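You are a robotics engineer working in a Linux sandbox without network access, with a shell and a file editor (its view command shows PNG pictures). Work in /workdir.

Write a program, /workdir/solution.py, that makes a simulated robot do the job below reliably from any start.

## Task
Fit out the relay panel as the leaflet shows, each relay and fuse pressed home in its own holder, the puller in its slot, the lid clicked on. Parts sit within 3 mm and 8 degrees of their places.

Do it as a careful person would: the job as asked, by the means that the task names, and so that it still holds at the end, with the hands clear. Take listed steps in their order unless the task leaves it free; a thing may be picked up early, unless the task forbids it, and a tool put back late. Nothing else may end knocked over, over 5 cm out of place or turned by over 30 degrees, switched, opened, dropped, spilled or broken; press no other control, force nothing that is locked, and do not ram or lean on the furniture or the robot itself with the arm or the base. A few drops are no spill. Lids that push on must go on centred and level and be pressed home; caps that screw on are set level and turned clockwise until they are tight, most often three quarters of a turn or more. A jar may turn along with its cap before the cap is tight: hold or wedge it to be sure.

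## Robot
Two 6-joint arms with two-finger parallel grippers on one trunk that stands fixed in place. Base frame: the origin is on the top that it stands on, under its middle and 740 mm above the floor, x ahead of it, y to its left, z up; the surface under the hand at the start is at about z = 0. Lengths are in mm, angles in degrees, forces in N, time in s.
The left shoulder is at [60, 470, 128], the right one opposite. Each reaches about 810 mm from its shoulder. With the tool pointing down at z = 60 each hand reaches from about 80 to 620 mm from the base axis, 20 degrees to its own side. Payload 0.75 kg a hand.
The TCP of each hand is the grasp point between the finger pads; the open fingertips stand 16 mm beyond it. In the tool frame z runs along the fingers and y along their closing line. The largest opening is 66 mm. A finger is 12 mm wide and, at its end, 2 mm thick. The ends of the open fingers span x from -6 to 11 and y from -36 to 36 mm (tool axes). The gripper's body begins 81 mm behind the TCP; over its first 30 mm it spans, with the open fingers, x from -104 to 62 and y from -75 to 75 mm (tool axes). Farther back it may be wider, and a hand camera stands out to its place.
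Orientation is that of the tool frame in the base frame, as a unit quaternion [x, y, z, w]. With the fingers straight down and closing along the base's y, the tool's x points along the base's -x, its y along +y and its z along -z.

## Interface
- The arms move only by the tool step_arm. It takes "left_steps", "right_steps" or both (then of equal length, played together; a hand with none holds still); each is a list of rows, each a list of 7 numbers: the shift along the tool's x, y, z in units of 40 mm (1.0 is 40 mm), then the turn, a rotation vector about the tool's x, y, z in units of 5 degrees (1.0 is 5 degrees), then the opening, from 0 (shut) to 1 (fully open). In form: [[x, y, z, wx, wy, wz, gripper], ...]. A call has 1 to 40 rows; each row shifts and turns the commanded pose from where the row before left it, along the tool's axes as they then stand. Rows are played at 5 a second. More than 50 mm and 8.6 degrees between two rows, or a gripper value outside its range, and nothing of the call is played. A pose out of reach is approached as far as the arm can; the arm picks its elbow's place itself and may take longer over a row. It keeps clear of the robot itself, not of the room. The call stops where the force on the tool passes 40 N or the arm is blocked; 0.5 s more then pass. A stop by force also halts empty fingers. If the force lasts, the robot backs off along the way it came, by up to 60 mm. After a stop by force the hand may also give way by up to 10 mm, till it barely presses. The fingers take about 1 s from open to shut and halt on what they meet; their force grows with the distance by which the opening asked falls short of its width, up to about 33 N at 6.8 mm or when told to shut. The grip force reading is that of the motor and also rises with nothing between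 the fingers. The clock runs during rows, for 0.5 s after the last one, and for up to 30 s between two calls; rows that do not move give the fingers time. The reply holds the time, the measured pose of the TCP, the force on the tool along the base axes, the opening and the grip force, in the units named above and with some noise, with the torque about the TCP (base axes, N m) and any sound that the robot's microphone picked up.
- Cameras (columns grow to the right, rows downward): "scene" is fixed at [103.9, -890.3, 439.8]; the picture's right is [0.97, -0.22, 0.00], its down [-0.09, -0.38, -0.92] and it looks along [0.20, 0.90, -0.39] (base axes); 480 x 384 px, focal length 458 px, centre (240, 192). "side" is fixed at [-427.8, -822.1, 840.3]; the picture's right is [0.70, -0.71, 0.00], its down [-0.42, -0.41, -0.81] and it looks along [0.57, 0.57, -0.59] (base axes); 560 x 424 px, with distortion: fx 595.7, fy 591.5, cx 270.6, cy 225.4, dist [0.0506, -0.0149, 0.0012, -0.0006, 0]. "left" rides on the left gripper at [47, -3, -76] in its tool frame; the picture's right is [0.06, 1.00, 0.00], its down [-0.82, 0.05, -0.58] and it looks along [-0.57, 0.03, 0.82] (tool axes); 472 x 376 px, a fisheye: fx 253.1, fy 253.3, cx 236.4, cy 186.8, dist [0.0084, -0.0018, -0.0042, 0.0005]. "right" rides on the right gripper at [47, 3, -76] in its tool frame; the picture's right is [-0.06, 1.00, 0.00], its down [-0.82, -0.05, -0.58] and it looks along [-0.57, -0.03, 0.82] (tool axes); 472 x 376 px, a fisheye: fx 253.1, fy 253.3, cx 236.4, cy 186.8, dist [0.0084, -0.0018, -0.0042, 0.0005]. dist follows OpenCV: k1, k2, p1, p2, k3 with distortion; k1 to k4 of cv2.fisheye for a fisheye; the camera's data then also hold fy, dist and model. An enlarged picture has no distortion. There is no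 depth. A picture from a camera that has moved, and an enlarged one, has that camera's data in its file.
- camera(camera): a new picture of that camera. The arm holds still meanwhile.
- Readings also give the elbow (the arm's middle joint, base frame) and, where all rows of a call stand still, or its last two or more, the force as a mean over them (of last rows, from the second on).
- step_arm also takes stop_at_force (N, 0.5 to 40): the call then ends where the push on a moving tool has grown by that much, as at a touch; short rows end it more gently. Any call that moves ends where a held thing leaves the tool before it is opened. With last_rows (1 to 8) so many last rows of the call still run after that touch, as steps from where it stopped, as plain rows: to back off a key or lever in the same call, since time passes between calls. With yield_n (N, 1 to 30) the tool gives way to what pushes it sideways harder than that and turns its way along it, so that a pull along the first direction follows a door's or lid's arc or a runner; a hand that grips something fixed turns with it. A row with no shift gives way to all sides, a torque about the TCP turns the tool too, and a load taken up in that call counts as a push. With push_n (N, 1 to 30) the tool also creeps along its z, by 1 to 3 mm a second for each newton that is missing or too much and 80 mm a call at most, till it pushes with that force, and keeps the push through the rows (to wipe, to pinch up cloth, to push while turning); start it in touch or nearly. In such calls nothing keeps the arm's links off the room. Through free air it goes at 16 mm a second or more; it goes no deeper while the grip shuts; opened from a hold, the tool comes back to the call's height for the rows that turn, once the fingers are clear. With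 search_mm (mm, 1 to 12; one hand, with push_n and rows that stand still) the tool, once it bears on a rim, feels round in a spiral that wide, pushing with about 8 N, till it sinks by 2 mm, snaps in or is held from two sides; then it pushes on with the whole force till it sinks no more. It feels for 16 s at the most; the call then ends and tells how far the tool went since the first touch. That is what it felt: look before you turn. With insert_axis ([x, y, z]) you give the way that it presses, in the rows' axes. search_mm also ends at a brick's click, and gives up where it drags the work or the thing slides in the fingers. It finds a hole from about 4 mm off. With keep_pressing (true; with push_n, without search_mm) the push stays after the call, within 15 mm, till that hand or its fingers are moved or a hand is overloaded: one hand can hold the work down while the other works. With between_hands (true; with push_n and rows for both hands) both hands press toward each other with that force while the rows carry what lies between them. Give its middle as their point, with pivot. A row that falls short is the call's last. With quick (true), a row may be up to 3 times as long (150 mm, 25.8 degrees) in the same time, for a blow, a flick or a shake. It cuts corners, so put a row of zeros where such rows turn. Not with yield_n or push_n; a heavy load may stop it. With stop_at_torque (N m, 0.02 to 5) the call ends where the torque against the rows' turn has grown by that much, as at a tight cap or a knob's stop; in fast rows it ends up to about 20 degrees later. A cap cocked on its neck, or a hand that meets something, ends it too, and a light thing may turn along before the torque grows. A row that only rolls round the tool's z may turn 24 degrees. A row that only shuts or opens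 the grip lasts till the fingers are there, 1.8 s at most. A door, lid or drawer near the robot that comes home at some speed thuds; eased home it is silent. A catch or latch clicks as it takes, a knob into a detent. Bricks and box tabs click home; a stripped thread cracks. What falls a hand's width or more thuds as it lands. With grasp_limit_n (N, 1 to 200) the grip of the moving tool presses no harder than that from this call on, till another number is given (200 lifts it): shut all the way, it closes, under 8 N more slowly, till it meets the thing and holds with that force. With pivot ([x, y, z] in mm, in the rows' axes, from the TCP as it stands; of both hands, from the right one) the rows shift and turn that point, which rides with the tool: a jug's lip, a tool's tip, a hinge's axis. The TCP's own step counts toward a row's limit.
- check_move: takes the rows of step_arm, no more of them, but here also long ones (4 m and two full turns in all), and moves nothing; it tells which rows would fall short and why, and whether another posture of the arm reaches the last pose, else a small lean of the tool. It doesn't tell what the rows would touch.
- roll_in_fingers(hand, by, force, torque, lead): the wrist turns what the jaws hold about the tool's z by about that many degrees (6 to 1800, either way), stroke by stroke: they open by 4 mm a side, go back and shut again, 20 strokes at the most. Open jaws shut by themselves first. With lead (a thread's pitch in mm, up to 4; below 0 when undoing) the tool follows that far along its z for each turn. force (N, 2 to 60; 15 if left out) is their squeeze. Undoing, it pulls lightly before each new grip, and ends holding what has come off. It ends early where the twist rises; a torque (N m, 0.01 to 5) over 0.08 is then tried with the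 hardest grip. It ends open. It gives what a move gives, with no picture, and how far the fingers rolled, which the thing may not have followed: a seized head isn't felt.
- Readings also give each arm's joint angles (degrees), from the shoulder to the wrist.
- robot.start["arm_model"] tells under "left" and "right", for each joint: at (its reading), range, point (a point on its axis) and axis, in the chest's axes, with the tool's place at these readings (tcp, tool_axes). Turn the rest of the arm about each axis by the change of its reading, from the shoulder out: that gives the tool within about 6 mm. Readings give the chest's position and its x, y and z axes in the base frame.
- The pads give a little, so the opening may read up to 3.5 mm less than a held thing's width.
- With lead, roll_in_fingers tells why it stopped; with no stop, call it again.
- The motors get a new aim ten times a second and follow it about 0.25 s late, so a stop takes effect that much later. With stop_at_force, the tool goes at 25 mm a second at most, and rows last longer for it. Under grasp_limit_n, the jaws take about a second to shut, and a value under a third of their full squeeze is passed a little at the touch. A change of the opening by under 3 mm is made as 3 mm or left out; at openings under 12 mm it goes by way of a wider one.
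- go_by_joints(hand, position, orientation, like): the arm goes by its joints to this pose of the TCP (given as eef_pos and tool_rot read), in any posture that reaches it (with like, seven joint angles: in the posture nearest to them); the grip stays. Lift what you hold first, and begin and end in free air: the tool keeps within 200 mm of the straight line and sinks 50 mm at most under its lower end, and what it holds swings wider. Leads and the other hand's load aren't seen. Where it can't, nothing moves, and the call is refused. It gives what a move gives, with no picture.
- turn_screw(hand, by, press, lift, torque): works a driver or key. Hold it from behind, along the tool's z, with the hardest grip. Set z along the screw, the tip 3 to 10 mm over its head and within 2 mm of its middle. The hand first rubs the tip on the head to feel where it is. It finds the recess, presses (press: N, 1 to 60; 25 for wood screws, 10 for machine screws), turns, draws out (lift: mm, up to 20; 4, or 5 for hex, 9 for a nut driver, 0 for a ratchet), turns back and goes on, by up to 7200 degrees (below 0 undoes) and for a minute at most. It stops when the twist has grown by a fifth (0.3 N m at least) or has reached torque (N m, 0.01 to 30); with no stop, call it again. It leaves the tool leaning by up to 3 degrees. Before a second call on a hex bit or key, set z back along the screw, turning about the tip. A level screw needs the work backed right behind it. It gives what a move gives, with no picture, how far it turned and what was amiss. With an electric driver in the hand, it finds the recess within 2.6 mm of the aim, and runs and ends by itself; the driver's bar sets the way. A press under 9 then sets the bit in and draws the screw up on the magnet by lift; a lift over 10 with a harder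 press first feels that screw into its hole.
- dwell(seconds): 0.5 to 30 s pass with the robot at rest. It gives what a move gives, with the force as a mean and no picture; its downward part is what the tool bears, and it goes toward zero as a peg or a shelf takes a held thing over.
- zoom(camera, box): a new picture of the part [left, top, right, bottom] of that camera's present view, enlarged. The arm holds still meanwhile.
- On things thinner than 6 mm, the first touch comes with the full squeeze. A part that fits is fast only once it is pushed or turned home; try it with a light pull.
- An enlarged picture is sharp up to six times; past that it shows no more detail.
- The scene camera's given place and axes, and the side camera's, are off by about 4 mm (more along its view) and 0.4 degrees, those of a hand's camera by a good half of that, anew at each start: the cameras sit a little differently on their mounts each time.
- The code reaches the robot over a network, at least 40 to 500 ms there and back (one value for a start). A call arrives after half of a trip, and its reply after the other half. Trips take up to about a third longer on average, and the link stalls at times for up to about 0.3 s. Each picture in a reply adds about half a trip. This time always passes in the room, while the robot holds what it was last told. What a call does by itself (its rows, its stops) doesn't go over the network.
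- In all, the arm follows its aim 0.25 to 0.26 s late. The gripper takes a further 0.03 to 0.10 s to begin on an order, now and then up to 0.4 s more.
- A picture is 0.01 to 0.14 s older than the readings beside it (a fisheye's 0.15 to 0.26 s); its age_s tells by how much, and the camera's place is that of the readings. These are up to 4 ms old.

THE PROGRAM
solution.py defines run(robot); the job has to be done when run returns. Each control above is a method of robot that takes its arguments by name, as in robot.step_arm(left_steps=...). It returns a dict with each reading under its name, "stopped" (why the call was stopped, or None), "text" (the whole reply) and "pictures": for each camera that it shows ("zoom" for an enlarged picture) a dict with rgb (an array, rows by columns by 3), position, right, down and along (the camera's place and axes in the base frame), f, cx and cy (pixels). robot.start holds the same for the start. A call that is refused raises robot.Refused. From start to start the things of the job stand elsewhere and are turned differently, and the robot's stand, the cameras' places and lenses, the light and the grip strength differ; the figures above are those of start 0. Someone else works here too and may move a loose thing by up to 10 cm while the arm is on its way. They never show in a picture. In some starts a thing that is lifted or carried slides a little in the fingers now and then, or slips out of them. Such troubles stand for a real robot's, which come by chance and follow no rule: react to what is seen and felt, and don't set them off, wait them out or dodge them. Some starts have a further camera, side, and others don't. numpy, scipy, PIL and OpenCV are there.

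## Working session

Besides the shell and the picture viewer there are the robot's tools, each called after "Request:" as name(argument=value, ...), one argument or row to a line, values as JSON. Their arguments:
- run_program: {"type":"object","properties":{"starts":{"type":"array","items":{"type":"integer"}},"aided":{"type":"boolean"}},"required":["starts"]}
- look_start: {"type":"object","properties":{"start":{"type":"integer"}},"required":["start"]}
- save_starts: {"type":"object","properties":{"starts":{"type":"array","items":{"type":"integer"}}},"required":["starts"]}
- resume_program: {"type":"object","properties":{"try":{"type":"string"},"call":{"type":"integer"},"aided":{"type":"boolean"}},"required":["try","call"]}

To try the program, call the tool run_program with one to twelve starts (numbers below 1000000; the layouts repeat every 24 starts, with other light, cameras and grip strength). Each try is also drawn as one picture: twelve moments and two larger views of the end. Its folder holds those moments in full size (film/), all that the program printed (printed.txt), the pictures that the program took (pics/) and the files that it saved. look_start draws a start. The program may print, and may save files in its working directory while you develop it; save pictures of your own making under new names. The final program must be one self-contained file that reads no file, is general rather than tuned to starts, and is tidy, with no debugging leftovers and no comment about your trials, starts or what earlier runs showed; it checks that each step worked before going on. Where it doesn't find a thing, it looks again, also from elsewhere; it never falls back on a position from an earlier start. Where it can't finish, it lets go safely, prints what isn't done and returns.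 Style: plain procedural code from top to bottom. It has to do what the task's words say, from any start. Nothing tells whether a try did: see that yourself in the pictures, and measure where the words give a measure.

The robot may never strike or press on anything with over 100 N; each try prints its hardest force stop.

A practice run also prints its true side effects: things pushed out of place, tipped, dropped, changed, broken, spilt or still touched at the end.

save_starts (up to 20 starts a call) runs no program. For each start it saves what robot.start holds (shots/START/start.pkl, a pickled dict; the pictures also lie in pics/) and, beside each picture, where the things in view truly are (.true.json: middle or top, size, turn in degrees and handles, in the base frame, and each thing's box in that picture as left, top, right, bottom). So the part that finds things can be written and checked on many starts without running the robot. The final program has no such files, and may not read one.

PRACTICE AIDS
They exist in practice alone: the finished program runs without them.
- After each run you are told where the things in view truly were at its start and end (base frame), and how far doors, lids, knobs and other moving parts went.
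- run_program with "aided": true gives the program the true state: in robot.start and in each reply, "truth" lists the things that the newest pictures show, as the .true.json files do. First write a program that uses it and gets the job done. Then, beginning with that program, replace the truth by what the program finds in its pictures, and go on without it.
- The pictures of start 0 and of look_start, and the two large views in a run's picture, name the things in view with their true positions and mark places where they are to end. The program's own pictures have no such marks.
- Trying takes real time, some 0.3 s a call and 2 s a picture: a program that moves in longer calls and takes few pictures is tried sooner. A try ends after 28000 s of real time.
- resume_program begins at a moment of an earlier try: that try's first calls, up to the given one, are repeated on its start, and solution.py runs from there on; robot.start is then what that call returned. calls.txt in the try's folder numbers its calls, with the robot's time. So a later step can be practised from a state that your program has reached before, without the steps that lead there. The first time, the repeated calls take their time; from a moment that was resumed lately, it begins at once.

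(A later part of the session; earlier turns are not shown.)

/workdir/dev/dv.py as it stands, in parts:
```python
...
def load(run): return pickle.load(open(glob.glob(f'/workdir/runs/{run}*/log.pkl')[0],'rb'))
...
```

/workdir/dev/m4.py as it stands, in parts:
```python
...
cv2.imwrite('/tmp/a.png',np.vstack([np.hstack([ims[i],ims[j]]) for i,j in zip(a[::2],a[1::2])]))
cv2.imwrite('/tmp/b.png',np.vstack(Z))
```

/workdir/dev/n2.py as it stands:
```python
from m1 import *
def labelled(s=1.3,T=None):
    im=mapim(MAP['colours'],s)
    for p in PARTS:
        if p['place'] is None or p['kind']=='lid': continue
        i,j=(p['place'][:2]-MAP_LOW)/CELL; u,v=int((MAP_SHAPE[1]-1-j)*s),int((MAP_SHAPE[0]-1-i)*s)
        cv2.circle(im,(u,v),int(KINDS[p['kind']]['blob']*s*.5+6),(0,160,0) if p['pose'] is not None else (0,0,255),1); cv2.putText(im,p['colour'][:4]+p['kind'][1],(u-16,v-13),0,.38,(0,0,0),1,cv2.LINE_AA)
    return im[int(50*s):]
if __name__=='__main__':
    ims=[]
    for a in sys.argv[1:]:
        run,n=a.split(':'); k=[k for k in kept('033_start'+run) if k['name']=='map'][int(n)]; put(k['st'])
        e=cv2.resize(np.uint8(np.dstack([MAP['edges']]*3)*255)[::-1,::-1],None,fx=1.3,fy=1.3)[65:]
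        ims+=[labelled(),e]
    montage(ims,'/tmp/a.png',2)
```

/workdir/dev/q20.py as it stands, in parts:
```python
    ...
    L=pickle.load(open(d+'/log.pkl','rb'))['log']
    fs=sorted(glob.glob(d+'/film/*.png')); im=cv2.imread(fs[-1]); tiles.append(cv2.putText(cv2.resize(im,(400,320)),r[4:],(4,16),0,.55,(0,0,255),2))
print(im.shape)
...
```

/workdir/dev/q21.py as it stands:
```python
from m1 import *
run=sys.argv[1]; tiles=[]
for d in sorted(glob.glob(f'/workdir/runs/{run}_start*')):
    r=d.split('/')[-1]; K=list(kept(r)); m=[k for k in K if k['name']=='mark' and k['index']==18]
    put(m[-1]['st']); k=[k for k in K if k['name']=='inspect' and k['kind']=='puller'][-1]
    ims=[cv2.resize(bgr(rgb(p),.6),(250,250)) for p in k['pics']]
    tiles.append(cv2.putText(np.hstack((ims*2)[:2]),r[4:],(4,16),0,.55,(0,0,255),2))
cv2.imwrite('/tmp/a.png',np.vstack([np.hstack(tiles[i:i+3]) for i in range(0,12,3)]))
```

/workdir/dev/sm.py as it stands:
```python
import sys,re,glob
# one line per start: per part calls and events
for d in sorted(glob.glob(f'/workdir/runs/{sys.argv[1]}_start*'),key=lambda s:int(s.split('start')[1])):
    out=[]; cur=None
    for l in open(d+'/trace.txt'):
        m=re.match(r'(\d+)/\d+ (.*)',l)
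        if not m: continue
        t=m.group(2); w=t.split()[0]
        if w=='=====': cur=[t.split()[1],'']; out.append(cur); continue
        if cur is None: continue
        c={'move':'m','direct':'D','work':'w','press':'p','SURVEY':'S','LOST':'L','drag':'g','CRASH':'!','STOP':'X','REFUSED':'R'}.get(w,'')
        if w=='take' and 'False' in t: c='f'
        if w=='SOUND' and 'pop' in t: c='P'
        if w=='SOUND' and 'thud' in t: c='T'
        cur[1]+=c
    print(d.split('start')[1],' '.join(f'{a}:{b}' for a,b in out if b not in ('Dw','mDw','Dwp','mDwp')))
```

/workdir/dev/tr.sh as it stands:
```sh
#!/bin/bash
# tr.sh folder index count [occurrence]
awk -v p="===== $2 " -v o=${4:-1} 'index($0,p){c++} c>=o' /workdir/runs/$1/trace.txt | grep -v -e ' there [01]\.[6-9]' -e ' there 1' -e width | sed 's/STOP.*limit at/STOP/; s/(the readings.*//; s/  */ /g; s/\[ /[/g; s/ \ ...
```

Request:
run_program(
  starts=[49,51,54,80,81,59,38,40,43,45,46,47],
)

```text
start 49: the program ran to its end; ended at 2818 s after 1813 calls; force stops 0; side effects: none; picture: runs/040_start49/film.png
truly, at the start (base frame, mm): fuse puller middle [277.0, 267.0, 22.0], turned -91.0 degrees; black relay middle [240.0, -76.0, 24.0], turned -146.0 degrees; yellow relay middle [235.0, -381.0, 14.0], turned -82.0 degrees; grey relay middle [360.0, -115.0, 14.0], turned 22.0 degrees; small brown relay middle [155.0, -21.0, 8.0], turned 31.0 degrees; small blue relay middle [456.0, 10.0, 8.0], turned 142.0 degrees; large blue fuse middle [76.0, -112.0, 4.0], turned 168.0 degrees; large orange fuse middle [163.0, 52.0, 4.0], turned -4.0 degrees; large red fuse middle [452.0, -153.0, 4.0], turned 159.0 degrees; large green fuse middle [387.0, -284.0, 4.0], turned 2.0 degrees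; small orange fuse middle [132.0, 196.0, 3.0], turned -172.0 degrees; small red fuse middle [106.0, 263.0, 3.0], turned -56.0 degrees; small blue fuse middle [162.0, 133.0, 3.0], turned -150.0 degrees; small yellow fuse middle [227.0, 338.0, 3.0], turned 142.0 degrees; small red fuse middle [183.0, 259.0, 3.0], turned 59.0 degrees; small green fuse middle [395.0, 12.0, 3.0], turned -174.0 degrees
truly, at the end (base frame, mm): fuse puller middle [291.0, -24.0, 38.0], turned -90.0 degrees; black relay middle [333.0, 154.0, 42.0], turned -90.0 degrees; yellow relay middle [333.0, 106.0, 42.0], turned -90.0 degrees; grey relay middle [333.0, 60.0, 42.0], turned -90.0 degrees; small brown relay middle [333.0, 19.0, 42.0], turned -180.0 degrees; small blue relay middle [333.0, -18.0, 42.0], turned 180.0 degrees; large blue fuse middle [291.0, 152.0, 39.0], turned 90.0 degrees; large orange fuse middle [291.0, 106.0, 38.0], turned -90.0 degrees; large red fuse middle [291.0, 60.0, 39.0], turned -90.0 degrees; large green fuse middle [291.0, 14.0, 38.0], turned 90.0 degrees; small orange fuse middle [256.0, 162.0, 37.0], turned 0.0 degrees; small red fuse middle [255.0, 70.0, 37.0], turned 0.0 degrees; small blue fuse middle [255.0, 116.0, 37.0], turned 0.0 degrees; small yellow fuse middle [256.0, 93.0, 37.0], turned 0.0 degrees; small red fuse middle [256.0, 139.0, 37.0], turned 0.0 degrees; small green fuse middle [256.0, 47.0, 37.0], turned 0.0 degrees
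The panel is fitted out and closed.
calls 1813 clock 2818 real 3306 cpu 192

start 51: the program ran to its end; ended at 3000 s after 1805 calls; force stops 0; side effects: none; picture: runs/040_start51/film.png
truly, at the start (base frame, mm): fuse puller middle [288.0, 249.0, 22.0], turned -83.0 degrees; black relay middle [438.0, -85.0, 14.0], turned 7.0 degrees; yellow relay middle [404.0, -244.0, 14.0], turned -152.0 degrees; grey relay middle [121.0, -255.0, 14.0], turned -12.0 degrees; small brown relay middle [463.0, -212.0, 8.0], turned -73.0 degrees; small blue relay middle [139.0, -330.0, 8.0], turned -116.0 degrees; large blue fuse middle [368.0, -118.0, 4.0], turned 131.0 degrees; large orange fuse middle [175.0, 20.0, 4.0], turned 81.0 degrees; large red fuse middle [149.0, -134.0, 4.0], turned 146.0 degrees; large green fuse middle [335.0, -321.0, 4.0], turned -11.0 degrees; small orange fuse middle [34.0, 236.0, 3.0], turned 103.0 degrees; small red fuse middle [443.0, 112.0, 3.0], turned -32.0 degrees; small blue fuse middle [107.0, 163.0, 3.0], turned -81.0 degrees; small yellow fuse middle [100.0, 239.0, 3.0], turned 119.0 degrees; small red fuse middle [161.0, 130.0, 3.0], turned 94.0 degrees; small green fuse middle [446.0, 51.0, 3.0], turned -82.0 degrees
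truly, at the end (base frame, mm): fuse puller middle [291.0, -24.0, 38.0], turned 90.0 degrees; black relay middle [333.0, 154.0, 42.0], turned -90.0 degrees; yellow relay middle [333.0, 107.0, 42.0], turned -90.0 degrees; grey relay middle [333.0, 60.0, 42.0], turned -90.0 degrees; small brown relay middle [333.0, 19.0, 42.0], turned -180.0 degrees; small blue relay middle [333.0, -18.0, 42.0], turned -180.0 degrees; large blue fuse middle [291.0, 152.0, 39.0], turned 90.0 degrees; large orange fuse middle [291.0, 106.0, 39.0], turned -90.0 degrees; large red fuse middle [291.0, 60.0, 39.0], turned -90.0 degrees; large green fuse middle [291.0, 14.0, 39.0], turned 90.0 degrees; small orange fuse middle [255.0, 162.0, 37.0], turned 0.0 degrees; small red fuse middle [256.0, 139.0, 37.0], turned 0.0 degrees; small blue fuse middle [256.0, 1.0, 38.0], turned 0.0 degrees; small yellow fuse middle [256.0, 93.0, 37.0], turned 0.0 degrees; small red fuse middle [256.0, 70.0, 37.0], turned 0.0 degrees; small green fuse middle [256.0, 47.0, 37.0], turned 0.0 degrees
The panel is fitted out and closed.
calls 1805 clock 3000 real 3267 cpu 107

start 54: the program ran to its end; ended at 2463 s after 1831 calls; force stops 0; side effects: none; picture: runs/040_start54/film.png
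truly, at the start (base frame, mm): fuse puller middle [253.0, 269.0, 22.0], turned -90.0 degrees; black relay middle [410.0, -87.0, 14.0], turned -24.0 degrees; yellow relay middle [442.0, -232.0, 14.0], turned -86.0 degrees; grey relay middle [361.0, -144.0, 14.0], turned 113.0 degrees; small brown relay middle [414.0, -174.0, 8.0], turned 99.0 degrees; small blue relay middle [94.0, 46.0, 8.0], turned -69.0 degrees; large blue fuse middle [409.0, -321.0, 4.0], turned 23.0 degrees; large orange fuse middle [420.0, 62.0, 4.0], turned 82.0 degrees; large red fuse middle [388.0, -429.0, 4.0], turned 140.0 degrees; large green fuse middle [123.0, 129.0, 4.0], turned -53.0 degrees; small orange fuse middle [181.0, 89.0, 3.0], turned 28.0 degrees; small red fuse middle [215.0, 138.0, 5.0], turned -89.0 degrees; small blue fuse middle [200.0, 233.0, 3.0], turned 108.0 degrees; small yellow fuse middle [56.0, 150.0, 3.0], turned 155.0 degrees; small red fuse middle [416.0, 119.0, 3.0], turned -159.0 degrees; small green fuse middle [462.0, 271.0, 3.0], turned -156.0 degrees
truly, at the end (base frame, mm): fuse puller middle [291.0, -24.0, 38.0], turned -90.0 degrees; black relay middle [333.0, 154.0, 42.0], turned -90.0 degrees; yellow relay middle [333.0, 107.0, 42.0], turned -90.0 degrees; grey relay middle [333.0, 60.0, 42.0], turned -90.0 degrees; small brown relay middle [333.0, 19.0, 42.0], turned -180.0 degrees; small blue relay middle [333.0, -18.0, 42.0], turned 0.0 degrees; large blue fuse middle [291.0, 152.0, 38.0], turned -90.0 degrees; large orange fuse middle [291.0, 106.0, 39.0], turned -90.0 degrees; large red fuse middle [291.0, 60.0, 39.0], turned -90.0 degrees; large green fuse middle [291.0, 14.0, 39.0], turned -90.0 degrees; small orange fuse middle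 [256.0, 162.0, 37.0], turned 0.0 degrees; small red fuse middle [255.0, 139.0, 37.0], turned 180.0 degrees; small blue fuse middle [255.0, 1.0, 37.0], turned 0.0 degrees; small yellow fuse middle [256.0, 93.0, 37.0], turned 0.0 degrees; small red fuse middle [255.0, 70.0, 37.0], turned 0.0 degrees; small green fuse middle [256.0, 47.0, 37.0], turned 0.0 degrees
The panel is fitted out and closed.
calls 1831 clock 2463 real 2896 cpu 167

start 80: the program ran to its end; ended at 3061 s after 1877 calls; force stops 0; side effects: none; picture: runs/040_start80/film.png
truly, at the start (base frame, mm): fuse puller middle [253.0, 169.0, 22.0], turned -90.0 degrees; black relay middle [74.0, -306.0, 14.0], turned 169.0 degrees; yellow relay middle [174.0, -169.0, 14.0], turned 123.0 degrees; grey relay middle [443.0, -98.0, 14.0], turned 110.0 degrees; small brown relay middle [118.0, -74.0, 8.0], turned 97.0 degrees; small blue relay middle [62.0, -217.0, 8.0], turned -19.0 degrees; large blue fuse middle [211.0, -414.0, 4.0], turned 92.0 degrees; large orange fuse middle [439.0, 9.0, 4.0], turned -80.0 degrees; large red fuse middle [414.0, -278.0, 4.0], turned 147.0 degrees; large green fuse middle [357.0, -337.0, 4.0], turned -24.0 degrees; small orange fuse middle [165.0, 163.0, 3.0], turned 86.0 degrees; small red fuse middle [457.0, 65.0, 3.0], turned 127.0 degrees; small blue fuse middle [379.0, -112.0, 6.0], turned 13.0 degrees; small yellow fuse middle [331.0, 412.0, 3.0], turned 86.0 degrees; small red fuse middle [178.0, 427.0, 3.0], turned -79.0 degrees; small green fuse middle [78.0, 194.0, 3.0], turned -168.0 degrees
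truly, at the end (base frame, mm): fuse puller middle [291.0, -124.0, 38.0], turned -90.0 degrees; black relay middle [333.0, 54.0, 42.0], turned -90.0 degrees; yellow relay middle [333.0, 7.0, 42.0], turned -90.0 degrees; grey relay middle [333.0, -40.0, 42.0], turned -90.0 degrees; small brown relay middle [333.0, -81.0, 42.0], turned -180.0 degrees; small blue relay middle [333.0, -118.0, 42.0], turned -180.0 degrees; large blue fuse middle [291.0, 52.0, 39.0], turned 90.0 degrees; large orange fuse middle [291.0, 5.0, 39.0], turned 90.0 degrees; large red fuse middle [291.0, -40.0, 39.0], turned -90.0 degrees; large green fuse middle [291.0, -87.0, 39.0], turned 90.0 degrees; small orange fuse middle [256.0, 62.0, 37.0], turned 0.0 degrees; small red fuse middle [256.0, 39.0, 37.0], turned 180.0 degrees; small blue fuse middle [256.0, -99.0, 37.0], turned 180.0 degrees; small yellow fuse middle [256.0, -7.0, 37.0], turned 0.0 degrees; small red fuse middle [256.0, -30.0, 37.0], turned 0.0 degrees; small green fuse middle [256.0, -53.0, 37.0], turned 0.0 degrees
The panel is fitted out and closed.
calls 1877 clock 3060 real 3382 cpu 123

start 81: the program ran to its end; ended at 3166 s after 1886 calls; force stops 0; side effects: none; picture: runs/040_start81/film.png
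truly, at the start (base frame, mm): fuse puller middle [253.0, 278.0, 22.0], turned -96.0 degrees; black relay middle [412.0, 139.0, 14.0], turned -109.0 degrees; yellow relay middle [136.0, -229.0, 14.0], turned -164.0 degrees; grey relay middle [415.0, -42.0, 14.0], turned -138.0 degrees; small brown relay middle [429.0, -249.0, 8.0], turned -57.0 degrees; small blue relay middle [343.0, -80.0, 13.0], turned -28.0 degrees; large blue fuse middle [517.0, -268.0, 4.0], turned 51.0 degrees; large orange fuse middle [166.0, -56.0, 4.0], turned 67.0 degrees; large red fuse middle [225.0, -72.0, 13.0], turned -155.0 degrees; large green fuse middle [351.0, -388.0, 4.0], turned -86.0 degrees; small orange fuse middle [190.0, 407.0, 3.0], turned -7.0 degrees; small red fuse middle [115.0, 141.0, 3.0], turned -66.0 degrees; small blue fuse middle [182.0, 17.0, 3.0], turned -1.0 degrees; small yellow fuse middle [152.0, 76.0, 3.0], turned -60.0 degrees; small red fuse middle [197.0, 95.0, 3.0], turned 60.0 degrees; small green fuse middle [85.0, 293.0, 3.0], turned 4.0 degrees
truly, at the end (base frame, mm): fuse puller middle [291.0, -24.0, 38.0], turned 90.0 degrees; black relay middle [333.0, 154.0, 42.0], turned 90.0 degrees; yellow relay middle [333.0, 107.0, 42.0], turned -90.0 degrees; grey relay middle [333.0, 60.0, 42.0], turned -90.0 degrees; small brown relay middle [333.0, 19.0, 42.0], turned -180.0 degrees; small blue relay middle [333.0, -18.0, 42.0], turned 180.0 degrees; large blue fuse middle [291.0, 152.0, 39.0], turned 90.0 degrees; large orange fuse middle [291.0, 106.0, 39.0], turned 90.0 degrees; large red fuse middle [291.0, 60.0, 39.0], turned 90.0 degrees; large green fuse middle [291.0, 14.0, 39.0], turned -90.0 degrees; small orange fuse middle [256.0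, 162.0, 37.0], turned 0.0 degrees; small red fuse middle [256.0, 70.0, 37.0], turned 0.0 degrees; small blue fuse middle [256.0, 116.0, 37.0], turned 0.0 degrees; small yellow fuse middle [256.0, 93.0, 38.0], turned 0.0 degrees; small red fuse middle [256.0, 139.0, 37.0], turned 0.0 degrees; small green fuse middle [256.0, 47.0, 37.0], turned 0.0 degrees
The panel is fitted out and closed.
calls 1886 clock 3166 real 3593 cpu 165

start 59: the program ran to its end; ended at 2419 s after 1838 calls; force stops 0; side effects: none; picture: runs/040_start59/film.png
truly, at the start (base frame, mm): fuse puller middle [253.0, 169.0, 22.0], turned -90.0 degrees; black relay middle [381.0, -495.0, 14.0], turned 7.0 degrees; yellow relay middle [393.0, -407.0, 14.0], turned -65.0 degrees; grey relay middle [412.0, -166.0, 14.0], turned -84.0 degrees; small brown relay middle [465.0, -438.0, 8.0], turned -114.0 degrees; small blue relay middle [173.0, -113.0, 8.0], turned -68.0 degrees; large blue fuse middle [163.0, -197.0, 4.0], turned -53.0 degrees; large orange fuse middle [169.0, -322.0, 4.0], turned -167.0 degrees; large red fuse middle [393.0, -242.0, 4.0], turned 2.0 degrees; large green fuse middle [188.0, -405.0, 4.0], turned -170.0 degrees; small orange fuse middle [426.0, -31.0, 3.0], turned -3.0 degrees; small red fuse middle [181.0, 46.0, 3.0], turned 58.0 degrees; small blue fuse middle [109.0, 279.0, 3.0], turned -70.0 degrees; small yellow fuse middle [389.0, 23.0, 3.0], turned 97.0 degrees; small red fuse middle [95.0, 120.0, 3.0], turned -80.0 degrees; small green fuse middle [251.0, 109.0, 9.0], turned -73.0 degrees
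truly, at the end (base frame, mm): fuse puller middle [291.0, -124.0, 38.0], turned -88.0 degrees; black relay middle [333.0, 54.0, 42.0], turned -90.0 degrees; yellow relay middle [333.0, 7.0, 42.0], turned -90.0 degrees; grey relay middle [333.0, -40.0, 42.0], turned -90.0 degrees; small brown relay middle [333.0, -81.0, 42.0], turned -180.0 degrees; small blue relay middle [333.0, -118.0, 42.0], turned 180.0 degrees; large blue fuse middle [291.0, 52.0, 39.0], turned -90.0 degrees; large orange fuse middle [291.0, 5.0, 39.0], turned -90.0 degrees; large red fuse middle [291.0, -40.0, 39.0], turned -90.0 degrees; large green fuse middle [291.0, -86.0, 39.0], turned -90.0 degrees; small orange fuse middle [256.0, 62.0, 37.0], turned 180.0 degrees; small red fuse middle [256.0, -30.0, 37.0], turned 180.0 degrees; small blue fuse middle [256.0, -99.0, 37.0], turned 0.0 degrees; small yellow fuse middle [256.0, -7.0, 37.0], turned 0.0 degrees; small red fuse middle [256.0, 39.0, 37.0], turned 0.0 degrees; small green fuse middle [256.0, -53.0, 38.0], turned 0.0 degrees
The panel is fitted out and closed.
calls 1838 clock 2418 real 2866 cpu 149

start 38: the program ran to its end; ended at 2495 s after 1874 calls; force stops 0; side effects: none; picture: runs/040_start38/film.png
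truly, at the start (base frame, mm): fuse puller middle [253.0, 169.0, 22.0], turned -90.0 degrees; black relay middle [358.0, -379.0, 14.0], turned 0.0 degrees; yellow relay middle [240.0, -496.0, 14.0], turned 161.0 degrees; grey relay middle [399.0, -318.0, 14.0], turned 80.0 degrees; small brown relay middle [426.0, -260.0, 8.0], turned -63.0 degrees; small blue relay middle [105.0, -158.0, 8.0], turned -65.0 degrees; large blue fuse middle [381.0, -450.0, 4.0], turned -63.0 degrees; large orange fuse middle [405.0, -47.0, 4.0], turned 13.0 degrees; large red fuse middle [413.0, -172.0, 4.0], turned -116.0 degrees; large green fuse middle [137.0, -51.0, 4.0], turned -159.0 degrees; small orange fuse middle [378.0, 302.0, 3.0], turned -21.0 degrees; small red fuse middle [102.0, 300.0, 3.0], turned 162.0 degrees; small blue fuse middle [180.0, 176.0, 3.0], turned 75.0 degrees; small yellow fuse middle [60.0, 231.0, 3.0], turned -17.0 degrees; small red fuse middle [177.0, -121.0, 3.0], turned -66.0 degrees; small green fuse middle [429.0, 38.0, 3.0], turned -156.0 degrees
truly, at the end (base frame, mm): fuse puller middle [291.0, -124.0, 38.0], turned -90.0 degrees; black relay middle [333.0, 54.0, 42.0], turned -90.0 degrees; yellow relay middle [333.0, 7.0, 42.0], turned -90.0 degrees; grey relay middle [333.0, -40.0, 42.0], turned -90.0 degrees; small brown relay middle [333.0, -81.0, 42.0], turned -180.0 degrees; small blue relay middle [333.0, -118.0, 42.0], turned -180.0 degrees; large blue fuse middle [291.0, 52.0, 39.0], turned -90.0 degrees; large orange fuse middle [291.0, 6.0, 38.0], turned 90.0 degrees; large red fuse middle [291.0, -40.0, 38.0], turned -90.0 degrees; large green fuse middle [291.0, -86.0, 39.0], turned -90.0 degrees; small orange fuse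 middle [256.0, 62.0, 37.0], turned 0.0 degrees; small blue fuse middle [256.0, 16.0, 37.0], turned 0.0 degrees; small yellow fuse middle [256.0, -7.0, 37.0], turned 0.0 degrees; small red fuse middle [256.0, -30.0, 37.0], turned -180.0 degrees; small green fuse middle [256.0, -53.0, 38.0], turned 0.0 degrees; small white fuse middle [256.0, -76.0, 37.0], turned 0.0 degrees
The panel is fitted out and closed.
calls 1874 clock 2495 real 2862 cpu 149

start 40: the program ran to its end; ended at 2697 s after 1665 calls; force stops 0; side effects: none; picture: runs/040_start40/film.png
truly, at the start (base frame, mm): fuse puller middle [241.0, 262.0, 22.0], turned -94.0 degrees; black relay middle [335.0, -390.0, 14.0], turned -97.0 degrees; yellow relay middle [381.0, 51.0, 15.0], turned -2.0 degrees; grey relay middle [421.0, -286.0, 14.0], turned 118.0 degrees; small brown relay middle [173.0, -338.0, 8.0], turned 86.0 degrees; small blue relay middle [381.0, -227.0, 8.0], turned 170.0 degrees; large blue fuse middle [346.0, -307.0, 4.0], turned -56.0 degrees; large orange fuse middle [395.0, -131.0, 4.0], turned 170.0 degrees; large red fuse middle [122.0, -87.0, 4.0], turned 105.0 degrees; large green fuse middle [166.0, 41.0, 4.0], turned -6.0 degrees; small orange fuse middle [448.0, 64.0, 3.0], turned 91.0 degrees; small red fuse middle [211.0, 136.0, 5.0], turned -50.0 degrees; small blue fuse middle [455.0, 165.0, 3.0], turned -70.0 degrees; small yellow fuse middle [164.0, 323.0, 3.0], turned -102.0 degrees; small red fuse middle [214.0, 79.0, 5.0], turned -109.0 degrees; small green fuse middle [109.0, 81.0, 3.0], turned -54.0 degrees
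truly, at the end (base frame, mm): fuse puller middle [291.0, -24.0, 38.0], turned 90.0 degrees; black relay middle [333.0, 153.0, 42.0], turned -90.0 degrees; yellow relay middle [333.0, 107.0, 42.0], turned 90.0 degrees; grey relay middle [333.0, 60.0, 42.0], turned -90.0 degrees; small brown relay middle [333.0, 19.0, 42.0], turned 180.0 degrees; small blue relay middle [333.0, -18.0, 42.0], turned 180.0 degrees; large blue fuse middle [291.0, 152.0, 39.0], turned -90.0 degrees; large orange fuse middle [291.0, 106.0, 39.0], turned -90.0 degrees; large red fuse middle [291.0, 60.0, 39.0], turned -90.0 degrees; large green fuse middle [291.0, 14.0, 39.0], turned -90.0 degrees; small orange fuse middle [256.0, 162.0, 37.0], turned 0.0 degrees; small red fuse middle [256.0, 139.0, 37.0], turned 0.0 degrees; small blue fuse middle [256.0, 116.0, 38.0], turned 0.0 degrees; small yellow fuse middle [256.0, 93.0, 37.0], turned 0.0 degrees; small red fuse middle [256.0, 70.0, 37.0], turned 0.0 degrees; small green fuse middle [256.0, 47.0, 38.0], turned 0.0 degrees
The panel is fitted out and closed.
calls 1665 clock 2697 real 2980 cpu 123

start 43: the program ran to its end; ended at 2628 s after 1884 calls; force stops 0; side effects: none; picture: runs/040_start43/film.png
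truly, at the start (base frame, mm): fuse puller middle [253.0, 269.0, 22.0], turned -90.0 degrees; black relay middle [417.0, -33.0, 14.0], turned 23.0 degrees; yellow relay middle [402.0, -256.0, 14.0], turned -126.0 degrees; grey relay middle [201.0, 120.0, 17.0], turned 180.0 degrees; small brown relay middle [359.0, -183.0, 8.0], turned -47.0 degrees; small blue relay middle [164.0, -125.0, 8.0], turned -84.0 degrees; large blue fuse middle [149.0, -325.0, 4.0], turned -156.0 degrees; large orange fuse middle [383.0, -125.0, 4.0], turned 165.0 degrees; large red fuse middle [321.0, -391.0, 4.0], turned -3.0 degrees; large green fuse middle [95.0, -152.0, 4.0], turned 16.0 degrees; small orange fuse middle [124.0, 181.0, 3.0], turned -87.0 degrees; small red fuse middle [192.0, 329.0, 3.0], turned 84.0 degrees; small blue fuse middle [385.0, 248.0, 3.0], turned 140.0 degrees; small yellow fuse middle [431.0, 199.0, 3.0], turned 101.0 degrees; small red fuse middle [111.0, 315.0, 3.0], turned -167.0 degrees; small green fuse middle [432.0, 153.0, 3.0], turned 18.0 degrees
truly, at the end (base frame, mm): fuse puller middle [291.0, -24.0, 38.0], turned -88.0 degrees; black relay middle [333.0, 154.0, 42.0], turned -90.0 degrees; yellow relay middle [333.0, 107.0, 42.0], turned -90.0 degrees; grey relay middle [333.0, 60.0, 42.0], turned -90.0 degrees; small brown relay middle [333.0, 19.0, 42.0], turned -180.0 degrees; small blue relay middle [333.0, -18.0, 42.0], turned -180.0 degrees; large blue fuse middle [291.0, 152.0, 39.0], turned 90.0 degrees; large orange fuse middle [291.0, 106.0, 39.0], turned -90.0 degrees; large red fuse middle [291.0, 60.0, 39.0], turned -90.0 degrees; large green fuse middle [291.0, 15.0, 39.0], turned -90.0 degrees; small orange fuse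 middle [256.0, 162.0, 37.0], turned 0.0 degrees; small red fuse middle [255.0, 70.0, 37.0], turned 0.0 degrees; small blue fuse middle [256.0, 1.0, 38.0], turned 0.0 degrees; small yellow fuse middle [256.0, 93.0, 37.0], turned 0.0 degrees; small red fuse middle [256.0, 139.0, 37.0], turned 0.0 degrees; small green fuse middle [256.0, 47.0, 37.0], turned 180.0 degrees
The panel is fitted out and closed.
calls 1884 clock 2628 real 2993 cpu 158

start 45: the program ran to its end; ended at 2803 s after 1760 calls; force stops 0; side effects: none; picture: runs/040_start45/film.png
truly, at the start (base frame, mm): fuse puller middle [252.0, 286.0, 22.0], turned -90.0 degrees; black relay middle [204.0, 45.0, 14.0], turned 70.0 degrees; yellow relay middle [423.0, -169.0, 14.0], turned -56.0 degrees; grey relay middle [106.0, 71.0, 14.0], turned -103.0 degrees; small brown relay middle [142.0, 8.0, 8.0], turned 68.0 degrees; small blue relay middle [427.0, 10.0, 8.0], turned 1.0 degrees; large blue fuse middle [423.0, -56.0, 4.0], turned -13.0 degrees; large orange fuse middle [391.0, -352.0, 4.0], turned 102.0 degrees; large red fuse middle [140.0, -343.0, 4.0], turned 127.0 degrees; large green fuse middle [133.0, -143.0, 4.0], turned -135.0 degrees; small orange fuse middle [342.0, 370.0, 3.0], turned 143.0 degrees; small red fuse middle [359.0, 306.0, 3.0], turned 75.0 degrees; small blue fuse middle [373.0, 218.0, 6.0], turned 37.0 degrees; small yellow fuse middle [101.0, 140.0, 3.0], turned -133.0 degrees; small red fuse middle [374.0, 43.0, 5.0], turned 90.0 degrees; small green fuse middle [174.0, 324.0, 3.0], turned -104.0 degrees
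truly, at the end (base frame, mm): fuse puller middle [291.0, -24.0, 38.0], turned -90.0 degrees; black relay middle [333.0, 154.0, 42.0], turned 90.0 degrees; yellow relay middle [333.0, 106.0, 42.0], turned -90.0 degrees; grey relay middle [333.0, 60.0, 42.0], turned 90.0 degrees; small brown relay middle [333.0, 19.0, 42.0], turned -180.0 degrees; small blue relay middle [333.0, -18.0, 42.0], turned -180.0 degrees; large orange fuse middle [291.0, 106.0, 39.0], turned -90.0 degrees; large red fuse middle [291.0, 60.0, 39.0], turned -90.0 degrees; large green fuse middle [291.0, 14.0, 39.0], turned -90.0 degrees; small orange fuse middle [256.0, 162.0, 37.0], turned 0.0 degrees; small red fuse middle [256.0, 139.0, 37.0], turned 0.0 degrees; small blue fuse middle [256.0, 1.0, 37.0], turned 0.0 degrees; small yellow fuse middle [256.0, 93.0, 37.0], turned 180.0 degrees; small red fuse middle [256.0, 70.0, 38.0], turned 0.0 degrees; small green fuse middle [256.0, 47.0, 37.0], turned 0.0 degrees; small white fuse middle [256.0, 24.0, 37.0], turned 0.0 degrees
The panel is fitted out and closed.
calls 1760 clock 2802 real 3078 cpu 138

start 46: the program ran to its end; ended at 2338 s after 1760 calls; force stops 0; side effects: none; picture: runs/040_start46/film.png
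truly, at the start (base frame, mm): fuse puller middle [248.0, 228.0, 22.0], turned -79.0 degrees; black relay middle [352.0, -464.0, 14.0], turned 134.0 degrees; yellow relay middle [382.0, -151.0, 14.0], turned -112.0 degrees; grey relay middle [364.0, -254.0, 14.0], turned 146.0 degrees; small brown relay middle [423.0, -214.0, 8.0], turned -10.0 degrees; small blue relay middle [142.0, -319.0, 8.0], turned 82.0 degrees; large blue fuse middle [115.0, -81.0, 4.0], turned 18.0 degrees; large orange fuse middle [211.0, -26.0, 8.0], turned -170.0 degrees; large red fuse middle [121.0, -222.0, 4.0], turned 146.0 degrees; large green fuse middle [414.0, 24.0, 4.0], turned 90.0 degrees; small orange fuse middle [398.0, 195.0, 3.0], turned -77.0 degrees; small red fuse middle [328.0, 160.0, 9.0], turned -76.0 degrees; small blue fuse middle [285.0, 174.0, 6.0], turned 98.0 degrees; small yellow fuse middle [214.0, 137.0, 5.0], turned -99.0 degrees; small red fuse middle [497.0, 236.0, 3.0], turned 2.0 degrees; small green fuse middle [356.0, 246.0, 3.0], turned 19.0 degrees
truly, at the end (base frame, mm): fuse puller middle [291.0, -74.0, 38.0], turned 90.0 degrees; black relay middle [333.0, 104.0, 42.0], turned -90.0 degrees; yellow relay middle [333.0, 57.0, 42.0], turned -90.0 degrees; grey relay middle [333.0, 10.0, 42.0], turned -90.0 degrees; small brown relay middle [333.0, -31.0, 42.0], turned -180.0 degrees; small blue relay middle [333.0, -68.0, 42.0], turned -180.0 degrees; large blue fuse middle [291.0, 102.0, 39.0], turned 90.0 degrees; large orange fuse middle [291.0, 57.0, 39.0], turned -90.0 degrees; large red fuse middle [291.0, 10.0, 38.0], turned 90.0 degrees; large green fuse middle [291.0, -36.0, 39.0], turned -90.0 degrees; small orange fuse middle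 [256.0, 112.0, 37.0], turned 0.0 degrees; small red fuse middle [256.0, 20.0, 37.0], turned 0.0 degrees; small blue fuse middle [256.0, -49.0, 37.0], turned 0.0 degrees; small yellow fuse middle [256.0, 43.0, 37.0], turned 0.0 degrees; small red fuse middle [256.0, 89.0, 37.0], turned 0.0 degrees; small green fuse middle [256.0, -3.0, 37.0], turned 0.0 degrees
The panel is fitted out and closed.
calls 1760 clock 2338 real 2735 cpu 128

start 47: the program ran to its end; ended at 2520 s after 1698 calls; force stops 0; side effects: none; picture: runs/040_start47/film.png
truly, at the start (base frame, mm): fuse puller middle [203.0, 219.0, 22.0], turned -90.0 degrees; black relay middle [77.0, -231.0, 14.0], turned 35.0 degrees; yellow relay middle [378.0, -356.0, 14.0], turned -98.0 degrees; grey relay middle [124.0, -62.0, 14.0], turned -178.0 degrees; small brown relay middle [370.0, -96.0, 8.0], turned 55.0 degrees; small blue relay middle [269.0, -404.0, 8.0], turned 14.0 degrees; large blue fuse middle [308.0, -294.0, 4.0], turned -138.0 degrees; large orange fuse middle [374.0, -25.0, 4.0], turned 128.0 degrees; large red fuse middle [66.0, -139.0, 4.0], turned 123.0 degrees; large green fuse middle [388.0, -157.0, 4.0], turned -163.0 degrees; small orange fuse middle [118.0, 208.0, 3.0], turned -14.0 degrees; small red fuse middle [67.0, 319.0, 3.0], turned 127.0 degrees; small blue fuse middle [220.0, 175.0, 3.0], turned 92.0 degrees; small yellow fuse middle [92.0, 18.0, 3.0], turned 172.0 degrees; small red fuse middle [357.0, 112.0, 3.0], turned -160.0 degrees; small green fuse middle [96.0, 267.0, 3.0], turned 170.0 degrees
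truly, at the end (base frame, mm): fuse puller middle [241.0, -74.0, 38.0], turned -90.0 degrees; black relay middle [283.0, 104.0, 42.0], turned -90.0 degrees; yellow relay middle [283.0, 57.0, 42.0], turned -90.0 degrees; grey relay middle [283.0, 10.0, 42.0], turned -90.0 degrees; small brown relay middle [283.0, -31.0, 42.0], turned -180.0 degrees; small blue relay middle [283.0, -68.0, 42.0], turned 180.0 degrees; large blue fuse middle [241.0, 102.0, 39.0], turned -90.0 degrees; large orange fuse middle [241.0, 56.0, 38.0], turned -90.0 degrees; large red fuse middle [241.0, 10.0, 39.0], turned -90.0 degrees; large green fuse middle [241.0, -36.0, 39.0], turned -90.0 degrees; small orange fuse middle [206.0, 112.0, 37.0], turned 0.0 degrees; small red fuse middle [206.0, 89.0, 37.0], turned 0.0 degrees; small blue fuse middle [206.0, 66.0, 37.0], turned 0.0 degrees; small yellow fuse middle [206.0, 43.0, 37.0], turned 180.0 degrees; small red fuse middle [206.0, 20.0, 37.0], turned 0.0 degrees; small green fuse middle [206.0, -3.0, 37.0], turned 0.0 degrees
The panel is fitted out and closed.
calls 1698 clock 2520 real 2877 cpu 172
```

```bash
cd /workdir/dev; python3 sm.py 040; for d in ../runs/040_*; do echo $d $(grep SOUND $d/trace.txt | sed 's/.*heard://' | tr ',' '\n' | awk '{print $1}' | sort | uniq -c | tr '\n' ' ') $(grep -c CRASH $d/trace.txt) $(grep -c "left the tool" $d/trace.txt); done; python3 - <<'E'
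import pickle,glob,re
for d in sorted(glob.glob('/workdir/runs/03[9]_*')+glob.glob('/workdir/runs/040_*')):
    L=pickle.load(open(d+'/log.pkl','rb'))['log']; m=0; f=0
    for e in L:
        x=re.search(r'hardest press of base, trunk or arm so far: (\d+)',e['r']['text'])
        if x: m=max(m,int(x.group(1)))
        for h in ('left','right'):
            if h+'_contact_force' in e['r']: f=max(f,sum(v*v for v in e['r'][h+'_contact_force'])**.5)
    print(d[-11:],m,round(f),end='; ')
E
cat > q22.py <<'E'
from m1 import *
# plan view of the panel through the lid, from the pictures taken while the lid hovers; and the last film frame
run=sys.argv[1]; tiles=[]
for d in sorted(glob.glob(f'/workdir/runs/{run}_start*')):
    r=d.split('/')[-1]
    fs=sorted(glob.glob(d+'/film/*.png')); im=cv2.imread(fs[-1])[:,70:570]; tiles.append(cv2.putText(cv2.resize(im,(400,320),interpolation=cv2.INTER_AREA),r[4:],(4,16),0,.55,(0,0,255),2))
cv2.imwrite('/tmp/b.png',np.vstack([np.hstack(tiles[i:i+4]) for i in range(0,12,4)]))
E
python3 q22.py 040; python3 q21.py 040
```

```text
38 9:DmDwp 10:mDww 13:mSmDwwp 14:mDww 17:mXTLSmDwp
40 5:mDww 9:mDwwp 16:mDww
43 5:mmDwwp 7:mDwwp 12:mDLSDwp 15:mDww 16:mDww
45 8:mmmmDwp 17:mDww None:Dwpp
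46 9:mSDwp 13:mDwwwp 17:mDDwp None:DXDw
47 0:mSmDw 12:mDww
49 0:SS 18:Dww 0:SmDwp
51 0:Dwwp 5:mmDw 11:mDwwp 12:Dwwp 14:mDwDwp 18:Dww
54 4:mXfmDw 10:mXLSmDw 16:mDwwp
59 1:Dwwp 5:mDSmDwp 14:mDww 15:Dwwp None:DDDDw
80 4:mDwwp 5:mmDwp 13:gmDwp 14:mXLSmDwp
81 6:mDDmDwp 7:mSmDwp 8:mDww 9:DDwp 10:mDwwp 15:mDwwwp 16:mDwwp
../runs/040_start38 19 snap 1 thud 0 1
../runs/040_start40 19 snap 0 0
../runs/040_start43 19 snap 0 0
../runs/040_start45 19 snap 0 0
../runs/040_start46 19 snap 0 1
../runs/040_start47 19 snap 0 0
../runs/040_start49 19 snap 0 0
../runs/040_start51 19 snap 0 0
../runs/040_start54 19 snap 0 1
../runs/040_start59 19 snap 0 0
../runs/040_start80 19 snap 0 1
../runs/040_start81 19 snap 0 0
039_start24 0 34; 039_start26 0 31; 039_start29 0 37; 039_start31 0 35; 039_start36 0 35; 039_start37 0 32; 039_start42 0 31; 039_start44 0 29; 039_start52 0 31; 039_start58 0 27; 039_start63 0 33; 039_start65 0 29; 040_start38 0 33; 040_start40 0 23; 040_start43 0 34; 040_start45 0 33; 040_start46 0 33; 040_start47 0 36; 040_start49 0 26; 040_start51 0 38; 040_start54 0 35; 040_start59 0 34; 040_start80 0 35; 040_start81 0 32; 
```

View /tmp/b.png

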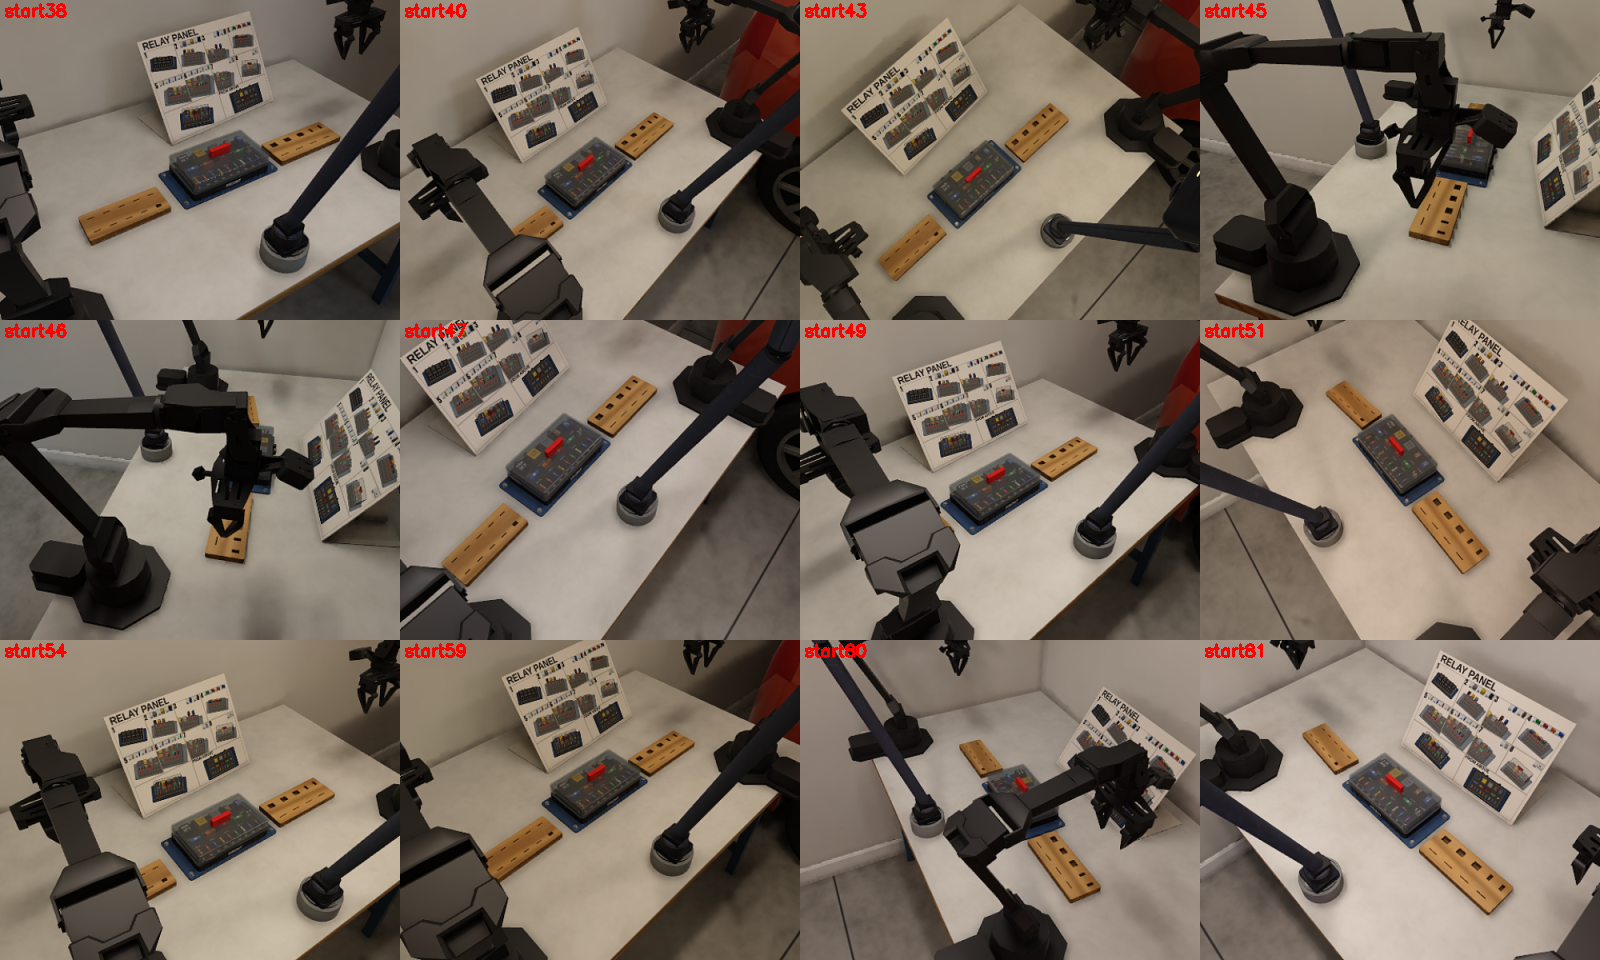

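```bash
cd /workdir/dev; ./tr.sh 040_start49 0 40 | cut -c1-170; echo; ./tr.sh 040_start49 0 12 2 | cut -c1-170; for s in 59 46 45; do echo; sed -n '/===== None/,$p' ../runs/040_start$s/trace.txt | cut -c1-220; done; cat n7.py
```

```text
66 ===== 0 black relay
71 see maxi blue 0.61 0.02 [261.9 -56.8 25.1]
73 see cube black 1.12 0.02 [241.6 -74. 27.4]
77 see cube grey 1.08 0.08 [359.5 -116.2 13.1]
81 see micro brown 1.30 0.26 [161.2 -24. 7.3]
86 see micro blue 1.32 0.25 [463.4 14.1 7.2]
91 see maxi red 1.30 0.35 [458.1 -146.1 4.]
95 see maxi blue 1.26 0.32 [81.6 -105.3 5.2]
95 SURVEY
133 see maxi blue 0.60 0.05 [261.7 -56.8 25.2]
135 see cube black 1.08 0.00 [241.8 -74. 27.3]
140 see mini white 0.46 0.01 [414.8 109.1 3.7]
142 see mini white 1.15 0.30 [425.8 103.1 2.1]
147 see maxi green 1.21 0.25 [391.1 -290.1 4.4]
151 see cube yellow 1.20 0.15 [238.9 -375.3 12.3]
156 see maxi orange 1.18 0.28 [167.4 46.5 4.1]
160 see mini red 1.28 0.28 [189.9 257.4 1.8]
160 SURVEY
198 see maxi orange 0.27 0.02 [658.3 324.1 6.2]
200 see cube grey 0.45 0.01 [640. 308.4 19.9]
204 see cube black 0.69 0.03 [355. 171.8 18.8]
206 see cube black 0.74 0.01 [354.3 168.7 14.]
211 see maxi blue 0.59 0.03 [262.3 -56.8 24.9]
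213 see cube black 1.08 0.02 [241.7 -74.1 27.3]
218 see mini purple 1.21 0.25 [165.6 358.9 3.2]
222 see mini blue 1.26 0.29 [164.8 136.2 2.9]
226 see mini red 1.19 0.22 [107.9 262.1 2.9]
226 ===== 1 yellow relay
231 see cube yellow 1.22 0.17 [238.8 -375.1 12.8]
231 direct right 1.33 46
242 take right True [-0.7 -0.5 0.4] 38
249 inspect True 0.87 [-0.4 0.5 -2.2 0.1 -2.1 -0.2] [-0.2 0.4 0.3]
262 hover 12 [0.2 0.5 13.1] [-0.4 1.1 0.1]
279 SOUND heard: snap
279 work [-0.5, 0.3, 2.3, 5.2] [0.1, 0.3, 3.7, 4.6] [-0.1, 0.2, 5.3, 11.0] [0.2, 0.1, 5.9, 15.2] [0.3, 0.1, 7.5, 18.0] [0.3, 0.1, 7.6, 20.0] [0.3, 0.1
284 ===== 2 grey relay
288 see cube grey 1.14 0.17 [359.7 -116.4 13.3]
288 direct right 1.62 52
298 take right True [0.5 -0.8 0.5] 38
305 inspect True 0.95 [0.4 0.6 0.5 0. -0.1 -0.1] [-0.3 0.5 0.2]

1608 ===== 0 black relay
1608 SURVEY
1647 see micro brown 0.57 0.06 [255. -82. 11.9]
1649 see cube black 1.11 0.10 [243.5 -72.8 25.6]
1649 move right 5.00 0.99 14 [102. -84. 14.]
1666 take right True [-1.2 -1.5 -1.4] 38
1681 see cube black 1.33 0.17 [102.8 -83.1 13.9]
1681 direct left 1.12 52
1696 take left True [-0.3 1.1 0.1] 38
1703 inspect True 0.67 [-0.5 0.3 1.2 1.8 0.2 0.2] [0. -0.2 -0.3]
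1713 hover 9 [-0.1 0.6 13.1] [0.2 0.5 0.2]
1728 work [0.6, 0.5, 3.0, 5.5] [0.4, 0.5, 3.5, 6.7] [0.4, 0.4, 5.0, 8.4] [-0.0, 0.5, 5.9, 13.6] [-0.4, 0.5, 8.3, 15.3]

1704/2267 ===== None lid
1708/2273 upright lid 0.93 [ 3.8  0.6 -0.1 -0.   0.  -0.2]
1708/2273 direct left 0.48 15
1710/2278 there 1.01 [ 0.1 -0.4  0.1]
1726/2290 take left True [ 0.8 -0.3 -1.2] 21.60
1727/2291 width 11.40 11.60
1741/2306 upright lid 0.90 [ 0.3 -0.2  0.5 -0.  -0.   0.2]
1741/2306 direct left 0.48 15
1743/2310 there 0.98 [ 0.2 -0.1 -0. ]
1753/2317 take left True [-0.  -0.   0.9] 21.60
1754/2318 width 11.40 11.60
1766/2332 upright lid 0.84 [-0.1 -0.6  0.2  0.  -0.  -0.3]
1766/2332 direct left 0.48 15
1768/2335 there 0.97 [ 0.  -0.2  0. ]
1776/2341 take left True [-0.5 -0.1  0.7] 21.60
1777/2342 width 11.40 11.60
1789/2356 upright lid 0.86 [-0.5 -0.2  0.1 -0.  -0.  -0.2]
1789/2356 direct left 0.87 15
1791/2359 there 0.93 [-0.2 -0.1 -0. ]
1803/2368 take left True [ 0.2 -0.3 -0. ] 21.60
1804/2369 width 11.40 11.60
1810/2386 inspect True 0.73 [-1.2 -0.1  0.6  0.2  0.3  0.2] [ 0.3 -0.1 -0.1]
1814/2391 hover 3 [-0.6 -0.6  7.6] [-0.4 -0.1 -0.2]
1832/2405 SOUND heard: snap
1832/2405 work [0.8, 0.5, 4.0, 5.0] [1.0, 0.3, 4.2, 11.1] [0.9, 0.2, 4.2, 11.9] [0.8, 0.2, 4.3, 16.4] [0.6, 0.1, 4.3, 19.0] [0.9, -0.0, 5.3, 20.5]

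1678/2235 ===== None lid
1682/2243 upright lid 0.93 [-0.6 -1.4 -0.2 -0.   0.   0.5]
1682/2243 direct left 0.22 0
1684/2247 there 1.00 [0.2 0.2 0.2]
1695/2256 take left True [-0.5 -0.8 -0.3] 21.60
1696/2257 width 11.50 11.60
1697/2259 STOP left_steps stopped in row 5 (left hand): the held thing left the tool; the commanded pose is now the measured one clock: 2259.1 left_eef_pos: [464.0, 452.3, 84.7] left_tool_rot: [-0.646, 0.762, -0.017, -0.
1702/2265 upright lid 0.95 [ 1.4  2.7 -0.1  0.   0.   0.7]
1702/2265 direct left 0.27 0
1704/2274 there 1.03 [ 0.2 -0.2  0.2]
1715/2282 take left True [-0.  -0.3  0.7] 21.60
1716/2283 width 11.50 11.60
1723/2301 inspect True 0.68 [-0.2 -0.1 -8.6  0.3 -0.2 -0.1] [ 0.2 -0.2 -0.2]
1733/2310 hover 9 [0.1 0.6 9.1] [ 0.2 -0.1  0.2]
1754/2327 SOUND heard: snap
1754/2327 work [0.9, -0.2, 4.1, 4.7] [1.0, -0.0, 4.2, 6.4] [0.8, 0.3, 4.3, 8.3] [0.4, 0.3, 4.4, 11.9] [0.6, 0.3, 4.5, 16.5] [0.3, 0.5, 4.6, 15.3] [0.2, 0.4, 4.8, 18.4] [1.0, 0.9, 6.3, 23.7]

1684/2692 ===== None lid
1688/2701 upright lid 0.98 [ 2.4 -1.7 -0.   0.  -0.   0.3]
1688/2701 direct left 0.16 0
1690/2705 there 1.01 [-0.4 -0.6  0.1]
1700/2716 take left True [-0.3 -0.2  0.8] 21.60
1701/2717 width 11.50 11.60
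1708/2736 inspect True 0.73 [-4.1  0.3 -0.9 -0.3  1.4 -0. ] [-0.5  0.4 -0.5]
1711/2742 hover 2 [-0.1 -0.5  8.5] [-0.  -0.3 -0.1]
1730/2761 work [-0.1, 0.5, 4.9, 6.7] [-0.1, 0.4, 4.9, 9.9] [-0.1, 0.4, 5.0, 12.0] [0.0, 0.4, 5.3, 14.6] [0.1, 0.5, 5.3, 20.4] [0.0, 0.4, 5.2, 21.3] [0.1, 0.5, 5.2, 26.3] [0.1, 0.5, 5.2, 30.7]
1745/2782 press left 0 [4.1 3.8 3.7 3.8] [-0.4 -0.3  3.8] [ 3.  -6.8 31.6] []
1758/2797 SOUND heard: snap
1758/2797 press left 0 [1.7 1.2] [ 0.3 -0.   1.2] [ 1.7 -0.9 19.2] ['snap']
from n2 import *
ims=[]
for a in sys.argv[2:]:
    run,n=a.split(':'); k=[k for k in kept(sys.argv[1]+'_start'+run) if k['name']=='map'][int(n)]; put(k['st']); im=labelled(); s=1.3
    for f,h in ROOM['racks']+ROOM['leaflet'][:0]:
        c=apply(f,np.array([[-1,-1,0],[1,-1,0],[1,1,0],[-1,1,0]])*h)[:,:2]; ij=(c-MAP_LOW)/CELL
        cv2.polylines(im,[np.int32(np.c_[(MAP_SHAPE[1]-1-ij[:,1])*s,(MAP_SHAPE[0]-1-ij[:,0])*s-65])],True,(255,0,255),1)
    ims.append(im)
montage(ims,'/tmp/a.png',2)
```

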